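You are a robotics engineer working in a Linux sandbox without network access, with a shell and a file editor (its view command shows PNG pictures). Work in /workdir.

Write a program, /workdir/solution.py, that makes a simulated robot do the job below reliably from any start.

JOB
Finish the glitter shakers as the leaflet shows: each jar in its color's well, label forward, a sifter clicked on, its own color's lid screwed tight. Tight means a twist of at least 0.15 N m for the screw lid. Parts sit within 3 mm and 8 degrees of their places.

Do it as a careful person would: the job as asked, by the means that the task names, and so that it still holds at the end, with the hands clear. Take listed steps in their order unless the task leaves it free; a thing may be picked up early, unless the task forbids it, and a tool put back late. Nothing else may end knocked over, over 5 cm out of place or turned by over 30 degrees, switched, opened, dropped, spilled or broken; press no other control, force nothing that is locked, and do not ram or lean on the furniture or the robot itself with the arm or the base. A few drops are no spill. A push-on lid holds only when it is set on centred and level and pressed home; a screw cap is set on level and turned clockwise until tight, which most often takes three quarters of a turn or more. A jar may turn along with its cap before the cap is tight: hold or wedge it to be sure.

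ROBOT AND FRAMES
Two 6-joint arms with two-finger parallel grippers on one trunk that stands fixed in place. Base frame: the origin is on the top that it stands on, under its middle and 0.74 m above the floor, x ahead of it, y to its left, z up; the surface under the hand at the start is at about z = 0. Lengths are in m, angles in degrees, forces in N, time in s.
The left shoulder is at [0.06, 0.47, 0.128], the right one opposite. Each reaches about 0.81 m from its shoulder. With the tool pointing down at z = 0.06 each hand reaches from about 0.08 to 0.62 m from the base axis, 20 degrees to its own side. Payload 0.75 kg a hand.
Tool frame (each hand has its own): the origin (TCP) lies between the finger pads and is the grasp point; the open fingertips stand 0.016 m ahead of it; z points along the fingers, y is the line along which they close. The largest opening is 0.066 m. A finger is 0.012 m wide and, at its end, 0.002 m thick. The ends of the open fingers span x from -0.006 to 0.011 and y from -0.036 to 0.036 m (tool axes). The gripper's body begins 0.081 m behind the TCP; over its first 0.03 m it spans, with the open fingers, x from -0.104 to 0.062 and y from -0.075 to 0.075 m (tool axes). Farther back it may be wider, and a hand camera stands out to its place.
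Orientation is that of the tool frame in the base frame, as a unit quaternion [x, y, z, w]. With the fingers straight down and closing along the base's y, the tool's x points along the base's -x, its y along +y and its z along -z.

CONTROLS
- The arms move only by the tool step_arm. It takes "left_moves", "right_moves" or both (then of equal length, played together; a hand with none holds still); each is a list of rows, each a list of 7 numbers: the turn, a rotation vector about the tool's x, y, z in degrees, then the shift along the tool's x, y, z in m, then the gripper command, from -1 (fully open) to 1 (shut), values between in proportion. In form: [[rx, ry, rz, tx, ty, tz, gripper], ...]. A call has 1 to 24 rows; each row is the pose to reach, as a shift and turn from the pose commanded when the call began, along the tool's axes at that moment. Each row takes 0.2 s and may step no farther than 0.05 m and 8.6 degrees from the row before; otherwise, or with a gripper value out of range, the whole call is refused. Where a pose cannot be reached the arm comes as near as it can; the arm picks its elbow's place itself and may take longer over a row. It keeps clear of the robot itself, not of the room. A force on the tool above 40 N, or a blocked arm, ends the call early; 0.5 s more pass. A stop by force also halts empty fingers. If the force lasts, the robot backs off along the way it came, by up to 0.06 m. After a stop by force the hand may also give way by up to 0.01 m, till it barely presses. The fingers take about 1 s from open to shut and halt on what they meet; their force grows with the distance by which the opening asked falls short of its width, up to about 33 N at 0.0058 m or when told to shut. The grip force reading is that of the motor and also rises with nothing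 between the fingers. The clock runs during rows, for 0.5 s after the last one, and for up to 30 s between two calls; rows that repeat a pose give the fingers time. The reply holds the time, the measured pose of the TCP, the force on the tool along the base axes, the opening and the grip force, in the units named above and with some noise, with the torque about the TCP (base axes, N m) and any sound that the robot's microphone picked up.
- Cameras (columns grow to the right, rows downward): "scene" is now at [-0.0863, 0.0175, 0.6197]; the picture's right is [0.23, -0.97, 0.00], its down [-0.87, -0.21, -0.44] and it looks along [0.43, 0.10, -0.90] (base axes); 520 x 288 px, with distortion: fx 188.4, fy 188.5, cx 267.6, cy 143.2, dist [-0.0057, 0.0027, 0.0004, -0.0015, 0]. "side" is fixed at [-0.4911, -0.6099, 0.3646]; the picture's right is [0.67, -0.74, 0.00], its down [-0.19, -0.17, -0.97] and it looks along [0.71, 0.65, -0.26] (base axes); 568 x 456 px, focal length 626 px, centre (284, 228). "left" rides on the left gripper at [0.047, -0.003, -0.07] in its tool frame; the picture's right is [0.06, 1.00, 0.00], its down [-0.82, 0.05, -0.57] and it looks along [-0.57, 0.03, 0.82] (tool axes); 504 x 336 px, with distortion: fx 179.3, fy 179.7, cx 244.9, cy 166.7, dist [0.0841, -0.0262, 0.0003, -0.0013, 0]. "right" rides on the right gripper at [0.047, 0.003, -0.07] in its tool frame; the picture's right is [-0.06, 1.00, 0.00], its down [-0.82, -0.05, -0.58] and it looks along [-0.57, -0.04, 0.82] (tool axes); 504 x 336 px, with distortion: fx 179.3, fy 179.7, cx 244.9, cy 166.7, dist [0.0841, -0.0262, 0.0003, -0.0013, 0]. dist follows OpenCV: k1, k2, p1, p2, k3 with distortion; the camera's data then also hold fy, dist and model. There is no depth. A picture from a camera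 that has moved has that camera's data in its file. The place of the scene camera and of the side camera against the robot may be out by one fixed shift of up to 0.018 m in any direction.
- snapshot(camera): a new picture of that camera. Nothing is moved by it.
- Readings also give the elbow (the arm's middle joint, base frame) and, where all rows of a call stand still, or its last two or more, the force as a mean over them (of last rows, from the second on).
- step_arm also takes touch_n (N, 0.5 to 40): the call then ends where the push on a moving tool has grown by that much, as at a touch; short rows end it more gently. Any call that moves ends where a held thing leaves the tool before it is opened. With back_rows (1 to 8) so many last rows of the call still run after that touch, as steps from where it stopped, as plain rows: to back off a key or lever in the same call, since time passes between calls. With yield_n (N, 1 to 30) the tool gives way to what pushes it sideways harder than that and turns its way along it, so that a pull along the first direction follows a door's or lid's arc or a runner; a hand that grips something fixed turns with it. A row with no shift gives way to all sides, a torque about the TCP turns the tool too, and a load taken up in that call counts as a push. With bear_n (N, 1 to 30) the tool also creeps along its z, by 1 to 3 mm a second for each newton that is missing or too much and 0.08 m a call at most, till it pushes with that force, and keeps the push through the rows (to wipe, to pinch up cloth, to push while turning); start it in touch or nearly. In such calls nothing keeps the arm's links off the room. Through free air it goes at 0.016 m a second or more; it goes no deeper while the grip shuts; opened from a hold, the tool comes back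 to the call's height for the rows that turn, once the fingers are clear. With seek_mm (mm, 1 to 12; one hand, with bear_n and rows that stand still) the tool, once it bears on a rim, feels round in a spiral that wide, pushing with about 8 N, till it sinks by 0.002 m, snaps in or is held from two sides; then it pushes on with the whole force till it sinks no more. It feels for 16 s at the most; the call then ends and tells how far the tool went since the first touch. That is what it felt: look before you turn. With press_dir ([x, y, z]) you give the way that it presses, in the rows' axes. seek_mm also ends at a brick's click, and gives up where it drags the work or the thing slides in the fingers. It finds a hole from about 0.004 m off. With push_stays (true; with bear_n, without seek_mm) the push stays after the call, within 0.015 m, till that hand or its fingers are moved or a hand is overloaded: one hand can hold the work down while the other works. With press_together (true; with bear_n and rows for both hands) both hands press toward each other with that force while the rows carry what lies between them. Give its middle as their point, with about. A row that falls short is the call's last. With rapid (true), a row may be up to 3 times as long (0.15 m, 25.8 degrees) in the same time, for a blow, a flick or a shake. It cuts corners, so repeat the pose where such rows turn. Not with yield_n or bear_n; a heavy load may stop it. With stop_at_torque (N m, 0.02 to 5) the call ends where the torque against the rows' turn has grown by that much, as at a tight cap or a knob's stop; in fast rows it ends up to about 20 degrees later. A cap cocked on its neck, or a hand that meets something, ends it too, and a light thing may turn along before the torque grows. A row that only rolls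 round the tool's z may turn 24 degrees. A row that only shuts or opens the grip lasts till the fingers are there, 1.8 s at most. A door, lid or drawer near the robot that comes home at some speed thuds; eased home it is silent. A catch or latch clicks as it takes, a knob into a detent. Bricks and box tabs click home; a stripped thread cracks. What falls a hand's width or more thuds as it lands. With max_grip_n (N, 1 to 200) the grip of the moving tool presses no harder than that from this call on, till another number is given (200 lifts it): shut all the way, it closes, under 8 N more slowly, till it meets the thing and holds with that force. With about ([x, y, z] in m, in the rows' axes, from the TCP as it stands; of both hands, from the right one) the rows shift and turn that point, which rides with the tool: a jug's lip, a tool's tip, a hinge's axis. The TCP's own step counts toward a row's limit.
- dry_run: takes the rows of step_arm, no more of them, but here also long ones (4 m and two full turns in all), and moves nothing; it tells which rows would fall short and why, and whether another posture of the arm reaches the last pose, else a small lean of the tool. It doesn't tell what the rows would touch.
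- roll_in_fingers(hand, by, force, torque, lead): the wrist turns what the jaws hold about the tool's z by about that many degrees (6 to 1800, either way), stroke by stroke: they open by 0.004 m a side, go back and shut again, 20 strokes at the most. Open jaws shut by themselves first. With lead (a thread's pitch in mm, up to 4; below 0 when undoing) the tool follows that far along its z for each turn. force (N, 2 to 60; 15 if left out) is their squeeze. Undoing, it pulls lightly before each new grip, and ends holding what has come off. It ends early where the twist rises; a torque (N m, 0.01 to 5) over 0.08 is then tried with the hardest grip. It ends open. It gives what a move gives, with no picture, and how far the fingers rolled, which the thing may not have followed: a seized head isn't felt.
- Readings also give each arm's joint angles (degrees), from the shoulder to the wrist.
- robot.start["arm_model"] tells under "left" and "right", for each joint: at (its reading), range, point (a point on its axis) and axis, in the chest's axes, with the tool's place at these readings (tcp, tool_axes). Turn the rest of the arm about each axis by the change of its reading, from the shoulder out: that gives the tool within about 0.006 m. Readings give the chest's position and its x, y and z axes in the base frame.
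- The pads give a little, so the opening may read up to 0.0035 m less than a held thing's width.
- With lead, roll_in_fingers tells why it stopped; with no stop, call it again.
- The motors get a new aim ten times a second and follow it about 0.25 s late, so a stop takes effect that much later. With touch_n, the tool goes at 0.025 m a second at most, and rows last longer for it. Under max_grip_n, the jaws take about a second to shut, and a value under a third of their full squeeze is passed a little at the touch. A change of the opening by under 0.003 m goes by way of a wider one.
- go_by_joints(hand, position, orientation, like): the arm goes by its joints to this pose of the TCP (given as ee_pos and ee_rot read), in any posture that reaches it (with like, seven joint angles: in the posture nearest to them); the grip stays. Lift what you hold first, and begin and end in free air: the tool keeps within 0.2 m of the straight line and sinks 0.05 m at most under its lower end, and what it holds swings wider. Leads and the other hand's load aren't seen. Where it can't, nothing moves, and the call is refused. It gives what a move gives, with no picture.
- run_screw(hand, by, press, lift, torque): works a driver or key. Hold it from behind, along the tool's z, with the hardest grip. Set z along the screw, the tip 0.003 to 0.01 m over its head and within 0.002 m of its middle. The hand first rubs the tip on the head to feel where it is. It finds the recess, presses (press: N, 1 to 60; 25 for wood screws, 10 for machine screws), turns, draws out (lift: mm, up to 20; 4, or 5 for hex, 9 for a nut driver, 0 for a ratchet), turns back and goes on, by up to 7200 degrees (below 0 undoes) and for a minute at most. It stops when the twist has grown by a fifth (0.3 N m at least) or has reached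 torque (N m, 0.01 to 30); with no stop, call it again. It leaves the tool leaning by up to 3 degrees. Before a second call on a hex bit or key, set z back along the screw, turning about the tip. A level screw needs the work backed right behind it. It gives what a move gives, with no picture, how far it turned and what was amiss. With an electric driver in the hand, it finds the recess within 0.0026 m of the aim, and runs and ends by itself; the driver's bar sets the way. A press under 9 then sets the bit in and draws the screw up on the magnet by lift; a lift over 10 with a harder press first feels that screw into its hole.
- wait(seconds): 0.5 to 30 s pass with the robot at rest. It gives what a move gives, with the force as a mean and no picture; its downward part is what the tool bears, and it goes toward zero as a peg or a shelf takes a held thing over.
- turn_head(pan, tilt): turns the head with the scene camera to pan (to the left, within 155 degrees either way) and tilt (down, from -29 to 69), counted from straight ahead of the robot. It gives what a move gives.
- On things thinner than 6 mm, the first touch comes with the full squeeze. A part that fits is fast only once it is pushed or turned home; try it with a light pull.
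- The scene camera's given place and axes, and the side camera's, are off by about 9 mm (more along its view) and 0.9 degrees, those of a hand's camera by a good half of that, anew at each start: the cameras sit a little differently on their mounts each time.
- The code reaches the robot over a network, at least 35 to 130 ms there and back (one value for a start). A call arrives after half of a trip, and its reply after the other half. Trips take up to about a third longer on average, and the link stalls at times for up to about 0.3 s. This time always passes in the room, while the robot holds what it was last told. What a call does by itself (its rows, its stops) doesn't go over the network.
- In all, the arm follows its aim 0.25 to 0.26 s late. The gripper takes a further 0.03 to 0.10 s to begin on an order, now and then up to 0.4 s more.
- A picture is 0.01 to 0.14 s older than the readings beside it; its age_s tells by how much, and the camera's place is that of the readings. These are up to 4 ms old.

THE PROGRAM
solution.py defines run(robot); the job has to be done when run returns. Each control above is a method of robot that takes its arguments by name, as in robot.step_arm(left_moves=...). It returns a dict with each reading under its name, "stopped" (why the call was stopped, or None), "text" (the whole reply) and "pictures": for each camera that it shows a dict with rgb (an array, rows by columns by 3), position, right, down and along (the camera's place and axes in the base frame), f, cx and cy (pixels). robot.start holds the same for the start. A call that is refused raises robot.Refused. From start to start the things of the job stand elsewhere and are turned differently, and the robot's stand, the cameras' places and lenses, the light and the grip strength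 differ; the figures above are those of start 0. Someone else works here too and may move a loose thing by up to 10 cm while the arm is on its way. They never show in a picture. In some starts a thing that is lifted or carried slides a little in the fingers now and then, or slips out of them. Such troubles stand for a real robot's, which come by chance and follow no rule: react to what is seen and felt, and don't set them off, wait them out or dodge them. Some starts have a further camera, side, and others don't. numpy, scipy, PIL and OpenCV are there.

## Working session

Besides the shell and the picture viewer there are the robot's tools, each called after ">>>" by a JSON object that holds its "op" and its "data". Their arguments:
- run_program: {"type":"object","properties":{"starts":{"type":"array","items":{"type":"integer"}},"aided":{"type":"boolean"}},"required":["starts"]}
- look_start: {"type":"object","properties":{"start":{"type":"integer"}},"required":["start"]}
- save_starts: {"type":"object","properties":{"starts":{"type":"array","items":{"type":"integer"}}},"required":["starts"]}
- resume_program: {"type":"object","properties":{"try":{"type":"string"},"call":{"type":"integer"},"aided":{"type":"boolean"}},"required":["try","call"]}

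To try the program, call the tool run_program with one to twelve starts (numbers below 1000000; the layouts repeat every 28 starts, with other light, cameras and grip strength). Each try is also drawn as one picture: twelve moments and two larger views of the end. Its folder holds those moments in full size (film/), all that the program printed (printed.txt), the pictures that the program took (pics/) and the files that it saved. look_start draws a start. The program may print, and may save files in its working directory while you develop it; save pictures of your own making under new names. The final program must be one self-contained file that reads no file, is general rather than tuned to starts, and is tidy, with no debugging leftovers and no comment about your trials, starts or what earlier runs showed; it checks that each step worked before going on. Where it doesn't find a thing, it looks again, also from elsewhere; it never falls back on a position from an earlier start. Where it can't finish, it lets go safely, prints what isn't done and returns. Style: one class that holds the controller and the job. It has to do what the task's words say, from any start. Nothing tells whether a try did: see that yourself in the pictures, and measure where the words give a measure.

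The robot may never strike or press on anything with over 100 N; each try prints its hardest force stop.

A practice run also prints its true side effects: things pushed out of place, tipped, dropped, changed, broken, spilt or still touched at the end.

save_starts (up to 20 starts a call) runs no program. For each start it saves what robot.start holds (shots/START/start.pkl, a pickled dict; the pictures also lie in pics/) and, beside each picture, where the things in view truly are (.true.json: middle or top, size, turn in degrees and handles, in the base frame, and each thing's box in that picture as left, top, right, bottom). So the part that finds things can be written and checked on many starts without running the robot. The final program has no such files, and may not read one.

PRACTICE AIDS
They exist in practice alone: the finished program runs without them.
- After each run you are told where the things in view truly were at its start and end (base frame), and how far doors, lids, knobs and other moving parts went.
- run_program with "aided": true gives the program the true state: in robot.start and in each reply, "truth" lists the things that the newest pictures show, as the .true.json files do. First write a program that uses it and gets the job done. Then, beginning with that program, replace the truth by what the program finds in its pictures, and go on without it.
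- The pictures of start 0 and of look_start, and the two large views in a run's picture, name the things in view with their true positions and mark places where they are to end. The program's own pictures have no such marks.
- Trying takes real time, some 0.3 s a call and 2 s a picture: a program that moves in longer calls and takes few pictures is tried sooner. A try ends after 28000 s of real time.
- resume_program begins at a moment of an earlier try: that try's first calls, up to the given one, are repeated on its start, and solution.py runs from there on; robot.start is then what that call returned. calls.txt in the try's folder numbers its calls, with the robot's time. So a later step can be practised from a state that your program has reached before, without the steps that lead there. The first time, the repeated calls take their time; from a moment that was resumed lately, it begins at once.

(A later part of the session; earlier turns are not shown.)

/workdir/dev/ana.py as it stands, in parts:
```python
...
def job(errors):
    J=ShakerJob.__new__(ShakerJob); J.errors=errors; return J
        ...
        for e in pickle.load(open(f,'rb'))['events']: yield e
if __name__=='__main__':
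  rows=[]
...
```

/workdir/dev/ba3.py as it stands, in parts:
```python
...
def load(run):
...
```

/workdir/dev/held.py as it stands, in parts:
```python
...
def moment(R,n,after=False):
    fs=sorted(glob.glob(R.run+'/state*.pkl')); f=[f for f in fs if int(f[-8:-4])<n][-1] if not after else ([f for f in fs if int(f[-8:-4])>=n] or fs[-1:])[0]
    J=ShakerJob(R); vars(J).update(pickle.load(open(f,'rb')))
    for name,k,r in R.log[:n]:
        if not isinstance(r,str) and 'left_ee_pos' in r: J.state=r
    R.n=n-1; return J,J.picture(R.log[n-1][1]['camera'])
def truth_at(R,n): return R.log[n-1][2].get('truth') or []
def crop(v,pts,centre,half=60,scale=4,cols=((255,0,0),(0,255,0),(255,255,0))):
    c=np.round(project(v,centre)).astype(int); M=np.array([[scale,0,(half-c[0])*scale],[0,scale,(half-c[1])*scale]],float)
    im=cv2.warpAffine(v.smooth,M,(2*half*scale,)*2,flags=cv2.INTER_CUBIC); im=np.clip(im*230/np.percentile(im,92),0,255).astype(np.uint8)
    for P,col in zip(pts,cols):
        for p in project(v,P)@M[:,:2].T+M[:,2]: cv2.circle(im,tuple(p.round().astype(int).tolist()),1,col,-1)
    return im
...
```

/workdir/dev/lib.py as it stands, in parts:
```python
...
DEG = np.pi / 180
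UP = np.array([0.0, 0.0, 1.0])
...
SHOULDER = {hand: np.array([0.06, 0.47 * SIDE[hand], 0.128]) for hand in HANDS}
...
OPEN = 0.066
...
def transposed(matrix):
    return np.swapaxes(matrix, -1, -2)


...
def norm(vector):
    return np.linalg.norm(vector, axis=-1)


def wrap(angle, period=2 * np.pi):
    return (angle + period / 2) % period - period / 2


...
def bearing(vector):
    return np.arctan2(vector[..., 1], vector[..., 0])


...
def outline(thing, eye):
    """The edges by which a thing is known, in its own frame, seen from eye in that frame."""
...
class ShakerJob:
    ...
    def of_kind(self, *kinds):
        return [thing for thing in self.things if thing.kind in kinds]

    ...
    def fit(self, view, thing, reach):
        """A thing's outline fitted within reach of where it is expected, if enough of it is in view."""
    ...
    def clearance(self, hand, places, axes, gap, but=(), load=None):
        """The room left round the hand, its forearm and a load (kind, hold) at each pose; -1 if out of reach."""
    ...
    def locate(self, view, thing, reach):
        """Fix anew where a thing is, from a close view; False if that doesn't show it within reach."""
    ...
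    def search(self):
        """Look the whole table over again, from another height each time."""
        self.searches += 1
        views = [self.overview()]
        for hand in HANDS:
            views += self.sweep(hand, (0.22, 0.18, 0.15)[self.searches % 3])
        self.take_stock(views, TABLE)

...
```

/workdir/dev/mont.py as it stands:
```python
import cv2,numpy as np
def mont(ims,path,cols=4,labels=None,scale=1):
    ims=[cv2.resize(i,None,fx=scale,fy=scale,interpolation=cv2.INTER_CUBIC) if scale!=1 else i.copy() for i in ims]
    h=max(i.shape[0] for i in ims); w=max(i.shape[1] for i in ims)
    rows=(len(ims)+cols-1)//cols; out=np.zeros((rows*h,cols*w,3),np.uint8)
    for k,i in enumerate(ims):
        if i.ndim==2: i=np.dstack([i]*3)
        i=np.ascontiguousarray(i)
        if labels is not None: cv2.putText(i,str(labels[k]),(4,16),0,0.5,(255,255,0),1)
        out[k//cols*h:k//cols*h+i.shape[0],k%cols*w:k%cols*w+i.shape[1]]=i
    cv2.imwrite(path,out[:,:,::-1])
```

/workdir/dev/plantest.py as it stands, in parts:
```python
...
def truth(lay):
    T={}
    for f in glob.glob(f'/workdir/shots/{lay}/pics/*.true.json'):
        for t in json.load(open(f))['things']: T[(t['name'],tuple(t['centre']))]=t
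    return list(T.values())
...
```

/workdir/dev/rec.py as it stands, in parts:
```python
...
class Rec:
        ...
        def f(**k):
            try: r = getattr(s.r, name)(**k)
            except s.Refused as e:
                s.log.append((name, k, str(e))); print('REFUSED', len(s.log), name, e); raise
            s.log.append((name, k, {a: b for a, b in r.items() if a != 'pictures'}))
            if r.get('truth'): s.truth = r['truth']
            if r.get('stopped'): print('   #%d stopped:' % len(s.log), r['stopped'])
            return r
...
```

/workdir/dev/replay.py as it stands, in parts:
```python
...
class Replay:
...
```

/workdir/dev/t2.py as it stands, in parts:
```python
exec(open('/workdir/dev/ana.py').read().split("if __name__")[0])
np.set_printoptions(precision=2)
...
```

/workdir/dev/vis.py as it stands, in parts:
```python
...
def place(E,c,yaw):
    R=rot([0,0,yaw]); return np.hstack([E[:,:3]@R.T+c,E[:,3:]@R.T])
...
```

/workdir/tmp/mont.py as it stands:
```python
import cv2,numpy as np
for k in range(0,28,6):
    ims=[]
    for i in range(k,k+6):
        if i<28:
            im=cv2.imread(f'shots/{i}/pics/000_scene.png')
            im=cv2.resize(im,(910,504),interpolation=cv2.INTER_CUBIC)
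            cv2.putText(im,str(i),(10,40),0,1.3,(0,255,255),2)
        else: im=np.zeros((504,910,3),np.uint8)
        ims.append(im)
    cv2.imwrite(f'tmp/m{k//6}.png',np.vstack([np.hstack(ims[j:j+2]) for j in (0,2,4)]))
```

```bash
cd /workdir && export OMP_NUM_THREADS=1 && cat > dev/t3.py <<'E'
exec(open('/workdir/dev/ana.py').read().split("if __name__")[0])
import re
D=pickle.load(open('/workdir/runs/012_start98/dry.pkl','rb'))
J=job(np.zeros(40)); J.things=[]; J.heaps=[]; J.arms={}
def short(n,t):
    m=re.search(r'row %d: ([^;]*); short by ([\d.]+)'%n,t)
    return (float(m[2])*1e3,m[1]) if m else (0,'') if 'short' not in t else (-1,t)
def mine(p,a):
    zs=np.arange(0.2,0.0155,-.002); P=p*[1,1,0]+UP*zs[:,None]; c=J.clearance('right',P,np.repeat(a[None],len(zs),0),OPEN)
    bad=np.flatnonzero(c<0.0005); return 0 if not len(bad) else (zs[bad[0]]-.016)*1e3
if __name__=='__main__':
  i=0; why=set()
  for inward in (20,70):
    for r in (0.11, 0.13, 0.15, 0.17, 0.19, 0.21):
        rows={}
        for wrist in range(-150,151,30):
            for pitch in ((0,18,-18) if inward==20 else (0,)):
                p,a,n,t=D[i]; i+=1; s=short(n,t); why.add(s[1][:80]); rows.setdefault(pitch,[]).append('%3.0f/%-3.0f'%(s[0],mine(p,a)))
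        for k,v in rows.items(): print(inward,r,'%3d'%k,' '.join(v))
  while i<len(D):
    v=[]
    for k in range(7):
        p,a,n,t=D[i]; i+=1; s=short(n,t); why.add(s[1][:80]); v.append('%3.0f/%-3.0f'%(s[0],mine(p,a)))
    if any(x!='  0/0  ' for x in v): print(p[:2]*1e3,' '.join(v))
  print(why)
E
python3 dev/t3.py
```

```text
20 0.11   0  83/74   84/116  86/124  85/74   88/10   86/86   85/10   88/74   87/124  86/116  86/74 
20 0.11  18  85/48   87/64   88/126 102/128  95/104  88/108  88/104  89/128  88/126  88/64   89/48 
20 0.11 -18  83/104  84/130  91/126  85/76   87/10   85/6    86/10   86/76   87/126 102/130  96/104
20 0.13   0  82/70   84/30   83/40   83/28   84/4    31/0    86/4    85/28   84/40   83/30   62/70 
20 0.13  18  82/0    87/12   85/40   85/82   73/78   59/106  88/78   88/82   85/40   86/12   56/0  
20 0.13 -18  76/104  84/82   83/40   83/10   82/6     0/0    86/6    85/10   84/40   83/82   67/104
20 0.15   0  45/0    72/0    82/0    70/0    26/0     0/0    52/0    83/0    76/0    66/0    24/0  
20 0.15  18   0/0    74/0    85/0    71/0    45/0    32/18   63/0    79/0    76/0    65/0     0/0  
20 0.15 -18  56/96   72/0    82/0    77/0     0/0     0/0     0/0    82/0    76/0    68/0    46/96 
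20 0.17   0   0/0    39/0    39/0    28/0     0/0     0/0     0/0    40/0    34/0    34/0     0/0  
20 0.17  18   0/0    17/0    43/0    45/0    17/0    17/0    37/0    52/0    29/0     0/0     0/0  
20 0.17 -18  35/12   50/0    35/0     0/0     0/0     0/0     0/0    20/0    36/0    50/0    29/12 
20 0.19   0   0/0     0/0     0/0     0/0     0/0     0/0     0/0     0/0     0/0     0/0     0/0  
20 0.19  18   0/0     0/0     0/0     0/0     0/0    14/0     0/0     4/0     0/0     0/0     0/0  
20 0.19 -18  12/0     0/0     0/0     0/0     0/0     0/0     0/0     0/0     0/0     4/0     8/0  
20 0.21   0   0/0     0/0     0/0     0/0     0/0     0/0     0/0     0/0     0/0     0/0     0/0  
20 0.21  18   0/0     0/0     0/0     0/0     0/0     0/0     0/0     0/0     0/0     0/0     0/0  
20 0.21 -18  12/0     0/0     0/0     0/0     0/0     0/0     0/0     0/0     0/0     0/0     7/0  
70 0.11   0  89/74   89/116  92/124  91/74   86/10   91/86   90/10   89/74   90/124  88/116  -1/74 
70 0.13   0  73/70   89/30   91/40   87/28   86/4    26/0    83/4    89/28   90/40   83/30   -1/70 
70 0.15   0  38/0    52/0    66/0    65/0    43/0     0/0    32/0    56/0    66/0    63/0    -1/0  
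70 0.17   0   0/0     0/0     6/0    23/0     0/0     0/0     0/0     0/0     0/0    26/0    -1/0  
70 0.19   0   0/0     0/0     0/0     0/0     0/0     0/0     0/0     0/0     0/0     0/0    -1/0  
70 0.21   0   0/0     0/0     0/0     0/0     0/0     0/0     0/0     0/0     0/0     0/0    -1/0  
[ -40.0 -160.0]   0/0     0/0     0/0     0/0     0/0     0/0    -1/0  
[ -40.0 -120.0]   0/0     0/0    17/58   -1/184   0/0     0/0    -1/0  
[-40.0 -80.0] 161/184  -1/184 101/184  -1/184  -1/184  -1/184  -1/184
[   0.0 -160.0]   0/0     0/0     0/0     0/0     0/0     0/0    -1/0  
[   0.0 -120.0]   0/0     0/0     0/0   119/142   0/0     0/0    -1/0  
[  0.0 -80.0]  48/60  139/184  20/184 158/184  -1/184 142/184  -1/184
[  40.0 -160.0]   0/0     0/0     0/0     0/0     0/0     0/0    -1/0  
[  40.0 -120.0]   0/0     0/0     0/0     0/0     0/0     0/0    -1/0  
[ 40.0 -80.0]   0/0    42/48   45/44    0/22  174/184  43/40   -1/48 
[  80.0 -160.0]   0/0     0/0     0/0     0/0     0/0     0/0    -1/0  
[  80.0 -120.0]   0/0     0/0     0/0     0/0     0/0     0/0    -1/0  
[ 80.0 -80.0]   0/0     0/0     0/10    0/0    50/36    0/0    -1/10 
[ 80.0 -40.0]   0/0     0/0    45/48   45/40   38/52   85/110  -1/44 
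[ 80.0   0.0]  46/54    6/0    47/44   57/60   42/40  136/142  -1/34 
[ 80.0  40.0]  45/48    0/0     0/0    43/46   49/48   71/90   -1/76 
[ 120.0 -160.0]   0/0     0/0     0/0     0/0     0/0     0/0    -1/0  
[ 120.0 -120.0]   0/0     0/0     0/0     0/0     0/0     0/0    -1/0  
[120.0 -80.0]   0/0     0/0     0/0     0/0     0/0     0/0    -1/0  
[120.0 -40.0]   0/0     0/0     0/0     0/0     0/0     0/0    -1/0  
[ 120.0    0.0]   0/0     0/0     0/0     0/0     0/0    10/0    -1/0  
[ 120.0   40.0]   0/0     0/0     0/0     0/0     0/0     0/0    -1/0  
[160.0 -80.0]   0/0     0/0     0/0     0/0     0/0     0/0    -1/0  
[160.0 -40.0]   0/0     0/0     0/0     0/0     0/0     0/0    -1/0  
[ 160.0    0.0]   0/0     0/0     0/0     0/0     0/0     0/0    -1/0  
[ 160.0   40.0]   0/0     0/0     0/0     0/0     0/0     0/0    -1/0  
{'', "right hand would fall short: row 3, 4 (row 3: the arm would meet the robot's bod", 'right hand would fall short: row 6, 7 (row 6: joint 6 at its end (1 is at the sh', "the arm would meet the robot's body", "right hand would fall short: row 6, 7 (row 6: the arm would meet the robot's bod"}
```

```bash
cd /workdir && export OMP_NUM_THREADS=1 && cat > dev/t4.py <<'E'
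exec(open('/workdir/dev/t3.py').read().split("if __name__")[0])
from scipy.optimize import differential_evolution as de
D=[(p-SHOULDER['right']*[1,1,0],a,short(n,t)[0]) for p,a,n,t in D[:264]]; D=[d for d in D if d[2]>=0]
P,A,S=(np.array([d[k] for d in D]) for k in range(3))
zs=np.arange(0,.1,.004)
Q=P[:,None]+UP*zs[:,None]; truth=zs[None]*1e3<S[:,None]
def room(x):
    ex,ey,ez,R,H,bx,bz,R2=x
    pts=np.array([[ex,ey,ez],[ex,-ey,ez],[ex,0,ez],[bx,0,bz]]); W=Q[:,:,None]+(pts@transposed(A))[:,None]
    d=np.hypot(norm(W[...,:2]),np.maximum(W[...,2]-H,0))-np.array([R,R,R,R2])
    return d.min(-1)
def cost(x):
    r=room(x); return 30*np.maximum(r[truth],0).sum()+np.maximum(-r[~truth],0).sum()
o=de(cost,[(-.02,.04),(.03,.09),(-.14,-.05),(.07,.15),(0,.18),(-.11,0),(-.16,-.05),(.03,.14)],seed=1,tol=1e-4,maxiter=150,popsize=12)
print((o.x*1e3).round(),o.fun); r=room(o.x); print('false free',np.sort(r[truth])[-8:]*1e3,'false blocked',np.percentile(r[~truth],[0,1,3,10])*1e3)
E
python3 dev/t4.py
```

```text
Traceback (most recent call last):
  File "/workdir/dev/t4.py", line 1, in <module>
    exec(open('/workdir/dev/t3.py').read().split("if __name__")[0])
    ~~~~^^^^^^^^^^^^^^^^^^^^^^^^^^^^^^^^^^^^^^^^^^^^^^^^^^^^^^^^^^^
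  File "<string>", line 1
    exec(open('/workdir/dev/ana.py').read().split("
                                                  ^
SyntaxError: unterminated string literal (detected at line 1)
```

```bash
cd /workdir && export OMP_NUM_THREADS=1 && sed -i '1s/split("if __name__")/split("\\nif __name__")/' dev/t4.py && python3 dev/t4.py
```

```text
[   5.0   37.0  -50.0  150.0   57.0 -108.0 -160.0  139.0] 10.622558254121216
false free [  6.0   6.5   8.0  10.1  20.0  20.2  20.4  20.8] false blocked [-32.3 -21.9 -15.2  -5.1]
```

```bash
cd /workdir && export OMP_NUM_THREADS=1 && cat > dev/t5.py <<'E'
exec(open('/workdir/dev/held.py').read())
TN={'jar':'glitter jar','caddy':'shaker caddy'}
ims=[];lab=[]
for run in sorted(glob.glob('/workdir/runs/011_*')):
    R=Replay(run.split('/')[-1]); L=open(run+'/out.txt').read().split('\n')
    for i,l in enumerate(L):
        if 'TAKE jar' in l and '@' not in l and 'locate jar' in L[i+1]:
            n=int(L[i+1][1:].split()[0]); J,v=moment(R,n); col=l.split()[3][3:]; jar=[t for t in J.of_kind('jar') if t.colour[:2]==col][0]
            T=truth_at(R,n); t=min([t for t in T if t['name']=='glitter jar'],key=lambda t:norm(np.array(t['centre'])[:2]-jar.place[:2]))
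            g=wrap(J.caddy.yaw-[x for x in R.truth() if x['name']=='shaker caddy'][0]['yaw']*DEG)
            y0=jar.yaw; f=J.fit(v,jar,.016); ok=J.locate(v,jar,.016); e=lambda y:wrap(y-g-t['yaw']*DEG,np.pi/2)/DEG
            sd=np.sqrt(np.linalg.inv(f.weights+np.diag(1/np.array([.005,.005,.0015,.003,.003,.1])**2))[5,5])/DEG
            print(run[-3:],n,col,'before %5.1f fit %5.1f after %5.1f  sd %.1f merit %.2f'%(e(y0),e(bearing(f.axes[:,0])),e(jar.yaw),sd,f.merit))
            if abs(e(jar.yaw))>3:
                E=outline(jar,(v.place-f.place)@f.axes); ims.append(crop(v,[E[:,:3]@f.axes.T+f.place],f.place+UP*.05,half=55,scale=4)); lab.append('%s %d %.0f'%(run[-3:],n,e(jar.yaw)))
mont(ims[:8],'/workdir/tmp/a.png',4,labels=lab[:8])
E
python3 dev/t5.py
```

```text
100 61 wh before   0.1 fit  -0.8 after  -0.8  sd 0.6 merit 0.69
100 81 gr before  -0.9 fit   3.0 after   3.0  sd 0.7 merit 0.73
100 109 pi before  -0.3 fit   0.1 after   0.1  sd 0.5 merit 0.77
100 130 pu before  -0.2 fit  -0.5 after  -0.6  sd 0.8 merit 0.75
102 61 gr before  -0.2 fit  -0.4 after  -0.4  sd 0.8 merit 0.75
102 86 pu before   0.1 fit   1.3 after   1.2  sd 0.7 merit 0.80
102 109 wh before   1.0 fit  -1.4 after  -1.4  sd 0.7 merit 0.65
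102 131 pi before   0.1 fit  -2.0 after  -2.2  sd 1.0 merit 0.84
103 68 wh before   1.2 fit   0.9 after   0.9  sd 0.6 merit 0.59
103 87 pi before  -0.7 fit   2.1 after   2.1  sd 0.6 merit 0.78
103 110 gr before  -0.9 fit   0.8 after   0.8  sd 0.8 merit 0.72
103 140 pu before  -0.9 fit  -0.6 after  -0.5  sd 0.9 merit 0.72
104 60 pi before  -0.8 fit  -0.2 after  -0.2  sd 0.6 merit 0.83
104 84 wh before   0.8 fit   0.4 after   0.4  sd 0.7 merit 0.77
104 108 gr before   0.2 fit   0.1 after   0.1  sd 0.7 merit 0.82
104 135 pu before  -0.1 fit  -0.2 after  -0.3  sd 0.8 merit 0.80
109 60 pu before  -0.3 fit  -3.7 after  -3.7  sd 0.7 merit 0.68
109 85 pi before  -0.5 fit  -0.1 after  -0.1  sd 0.7 merit 0.79
109 109 wh before   0.2 fit   3.9 after   3.7  sd 0.9 merit 0.75
109 156 wh before   0.0 fit   0.8 after   0.9  sd 0.7 merit 0.72
109 188 gr before   0.4 fit   3.1 after   3.4  sd 1.0 merit 0.68
109 208 gr before  -0.0 fit   2.0 after   2.1  sd 0.9 merit 0.68
110 61 pu before   1.0 fit   2.6 after   2.6  sd 1.0 merit 0.79
110 91 wh before  -0.7 fit  -0.5 after  -0.6  sd 0.6 merit 0.79
110 115 pi before  -1.8 fit  -0.2 after  -0.2  sd 0.5 merit 0.80
111 66 wh before  -0.9 fit  -4.2 after  -4.5  sd 0.9 merit 0.66
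111 90 gr before  -2.4 fit   0.3 after   0.3  sd 0.6 merit 0.84
111 119 pi before   0.8 fit   7.5 after   7.7  sd 1.2 merit 0.73
111 156 pu before   0.1 fit  -1.9 after  -1.7  sd 0.8 merit 0.78
111 173 pu before  -2.0 fit  -1.7 after  -1.6  sd 0.8 merit 0.67
111 203 pi before   1.2 fit   6.5 after   6.6  sd 0.8 merit 0.74
t86 66 pi before  -2.0 fit  -1.7 after  -1.8  sd 0.9 merit 0.70
t86 106 pi before   0.0 fit  -3.6 after  -3.8  sd 0.9 merit 0.79
t86 135 pi before  -1.1 fit  -0.8 after  -1.0  sd 0.8 merit 0.80
t86 151 wh before   0.7 fit   3.0 after   3.0  sd 0.9 merit 0.72
t86 177 gr before   0.8 fit   2.9 after   2.9  sd 0.7 merit 0.73
t86 198 gr before   1.0 fit   4.8 after   5.1  sd 1.1 merit 0.75
t86 224 pu before  -5.9 fit  -1.3 after  -1.2  sd 1.1 merit 0.74
t86 244 pu before   0.0 fit   3.0 after   3.2  sd 0.8 merit 0.77
t86 272 pi before  -0.0 fit  -3.2 after  -3.5  sd 1.0 merit 0.79
t87 71 wh before   0.5 fit  -0.0 after  -0.0  sd 0.8 merit 0.69
t87 97 pi before  -3.2 fit  -1.0 after  -1.0  sd 0.7 merit 0.78
t87 125 gr before   0.3 fit   0.3 after   0.3  sd 0.8 merit 0.83
t87 152 pu before   2.1 fit  -0.8 after  -1.0  sd 0.9 merit 0.75
t87 173 pu before   0.0 fit   1.6 after   1.7  sd 1.1 merit 0.71
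t88 64 gr before   0.6 fit   1.8 after   1.9  sd 0.7 merit 0.74
t88 91 pu before  -1.7 fit   1.6 after   1.6  sd 0.6 merit 0.80
t88 116 pi before  -0.3 fit   1.1 after   1.1  sd 0.8 merit 0.76
t88 142 wh before  -1.3 fit  -0.3 after  -0.2  sd 0.6 merit 0.70
t93 65 gr before  -2.4 fit  -1.1 after  -1.1  sd 0.8 merit 0.81
t93 89 pu before   0.1 fit   3.3 after   3.2  sd 0.6 merit 0.79
t93 111 wh before  -1.4 fit  -0.6 after  -0.6  sd 0.7 merit 0.71
t93 137 pi before -18.2 fit -16.9 after -18.2  sd 0.8 merit 0.52
t93 175 pi before  -0.8 fit   0.5 after   0.6  sd 0.7 merit 0.82
t98 64 wh before   3.4 fit   3.8 after   3.8  sd 0.7 merit 0.68
t98 92 gr before  -0.4 fit  -2.6 after  -2.6  sd 0.9 merit 0.72
t98 133 gr before   0.0 fit  -0.6 after  -0.9  sd 1.7 merit 0.71
t98 161 pi before  -0.7 fit  -1.3 after  -1.4  sd 0.5 merit 0.71
t98 183 pi before  -2.0 fit  -2.0 after  -2.0  sd 0.8 merit 0.74
t98 225 pi before  -2.0 fit  -2.6 after  -2.8  sd 0.9 merit 0.79
t98 244 pu before   1.6 fit   3.7 after   3.7  sd 0.8 merit 0.74
t98 263 pu before   3.0 fit   2.8 after   3.1  sd 1.2 merit 0.74
t98 293 pi before  -2.9 fit  -1.1 after  -1.2  sd 0.9 merit 0.79
```

```bash
cd /workdir && wc -l parts/*.py && ls dev runs | head -150
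```

```text
   93 parts/p0_head.py
  244 parts/p1_geom.py
  255 parts/p2_vision.py
  113 parts/p3_find.py
  376 parts/p4_core.py
  188 parts/p5_survey.py
  171 parts/p6_plan.py
  109 parts/p7_look.py
  187 parts/p8_steps.py
  124 parts/p9_job.py
 1860 total
dev:
aid.py
aims.py
ana.py
ba.py
ba2.py
ba3.py
base.py
build.py
calview.py
edit.py
exp1.py
exp2.py
exp3.py
exp4.py
exp6.py
full.py
held.py
kin.py
labels.py
lib.py
mont.py
offsurvey.py
pics.py
plantest.py
plot.py
rec.py
replay.py
slides.py
t1.py
t2.py
t3.py
t4.py
t5.py
tl.py
torque.py
trace.py
truepose.py
vis.py

runs:
003_start0
004_start0
004_start24
004_start5
005_start16
005_start22
005_start3
005_start6
006_start1
006_start19
006_start3
007_start0
007_start1
007_start17
007_start19
008_start1
008_start19
008_start6
009_start28
009_start30
009_start31
009_start32
009_start33
009_start35
009_start37
009_start39
009_start44
009_start48
009_start52
009_start55
010_start57
010_start61
010_start75
011_start100
011_start102
011_start103
011_start104
011_start109
011_start110
011_start111
011_start86
011_start87
011_start88
011_start93
011_start98
012_start98
```

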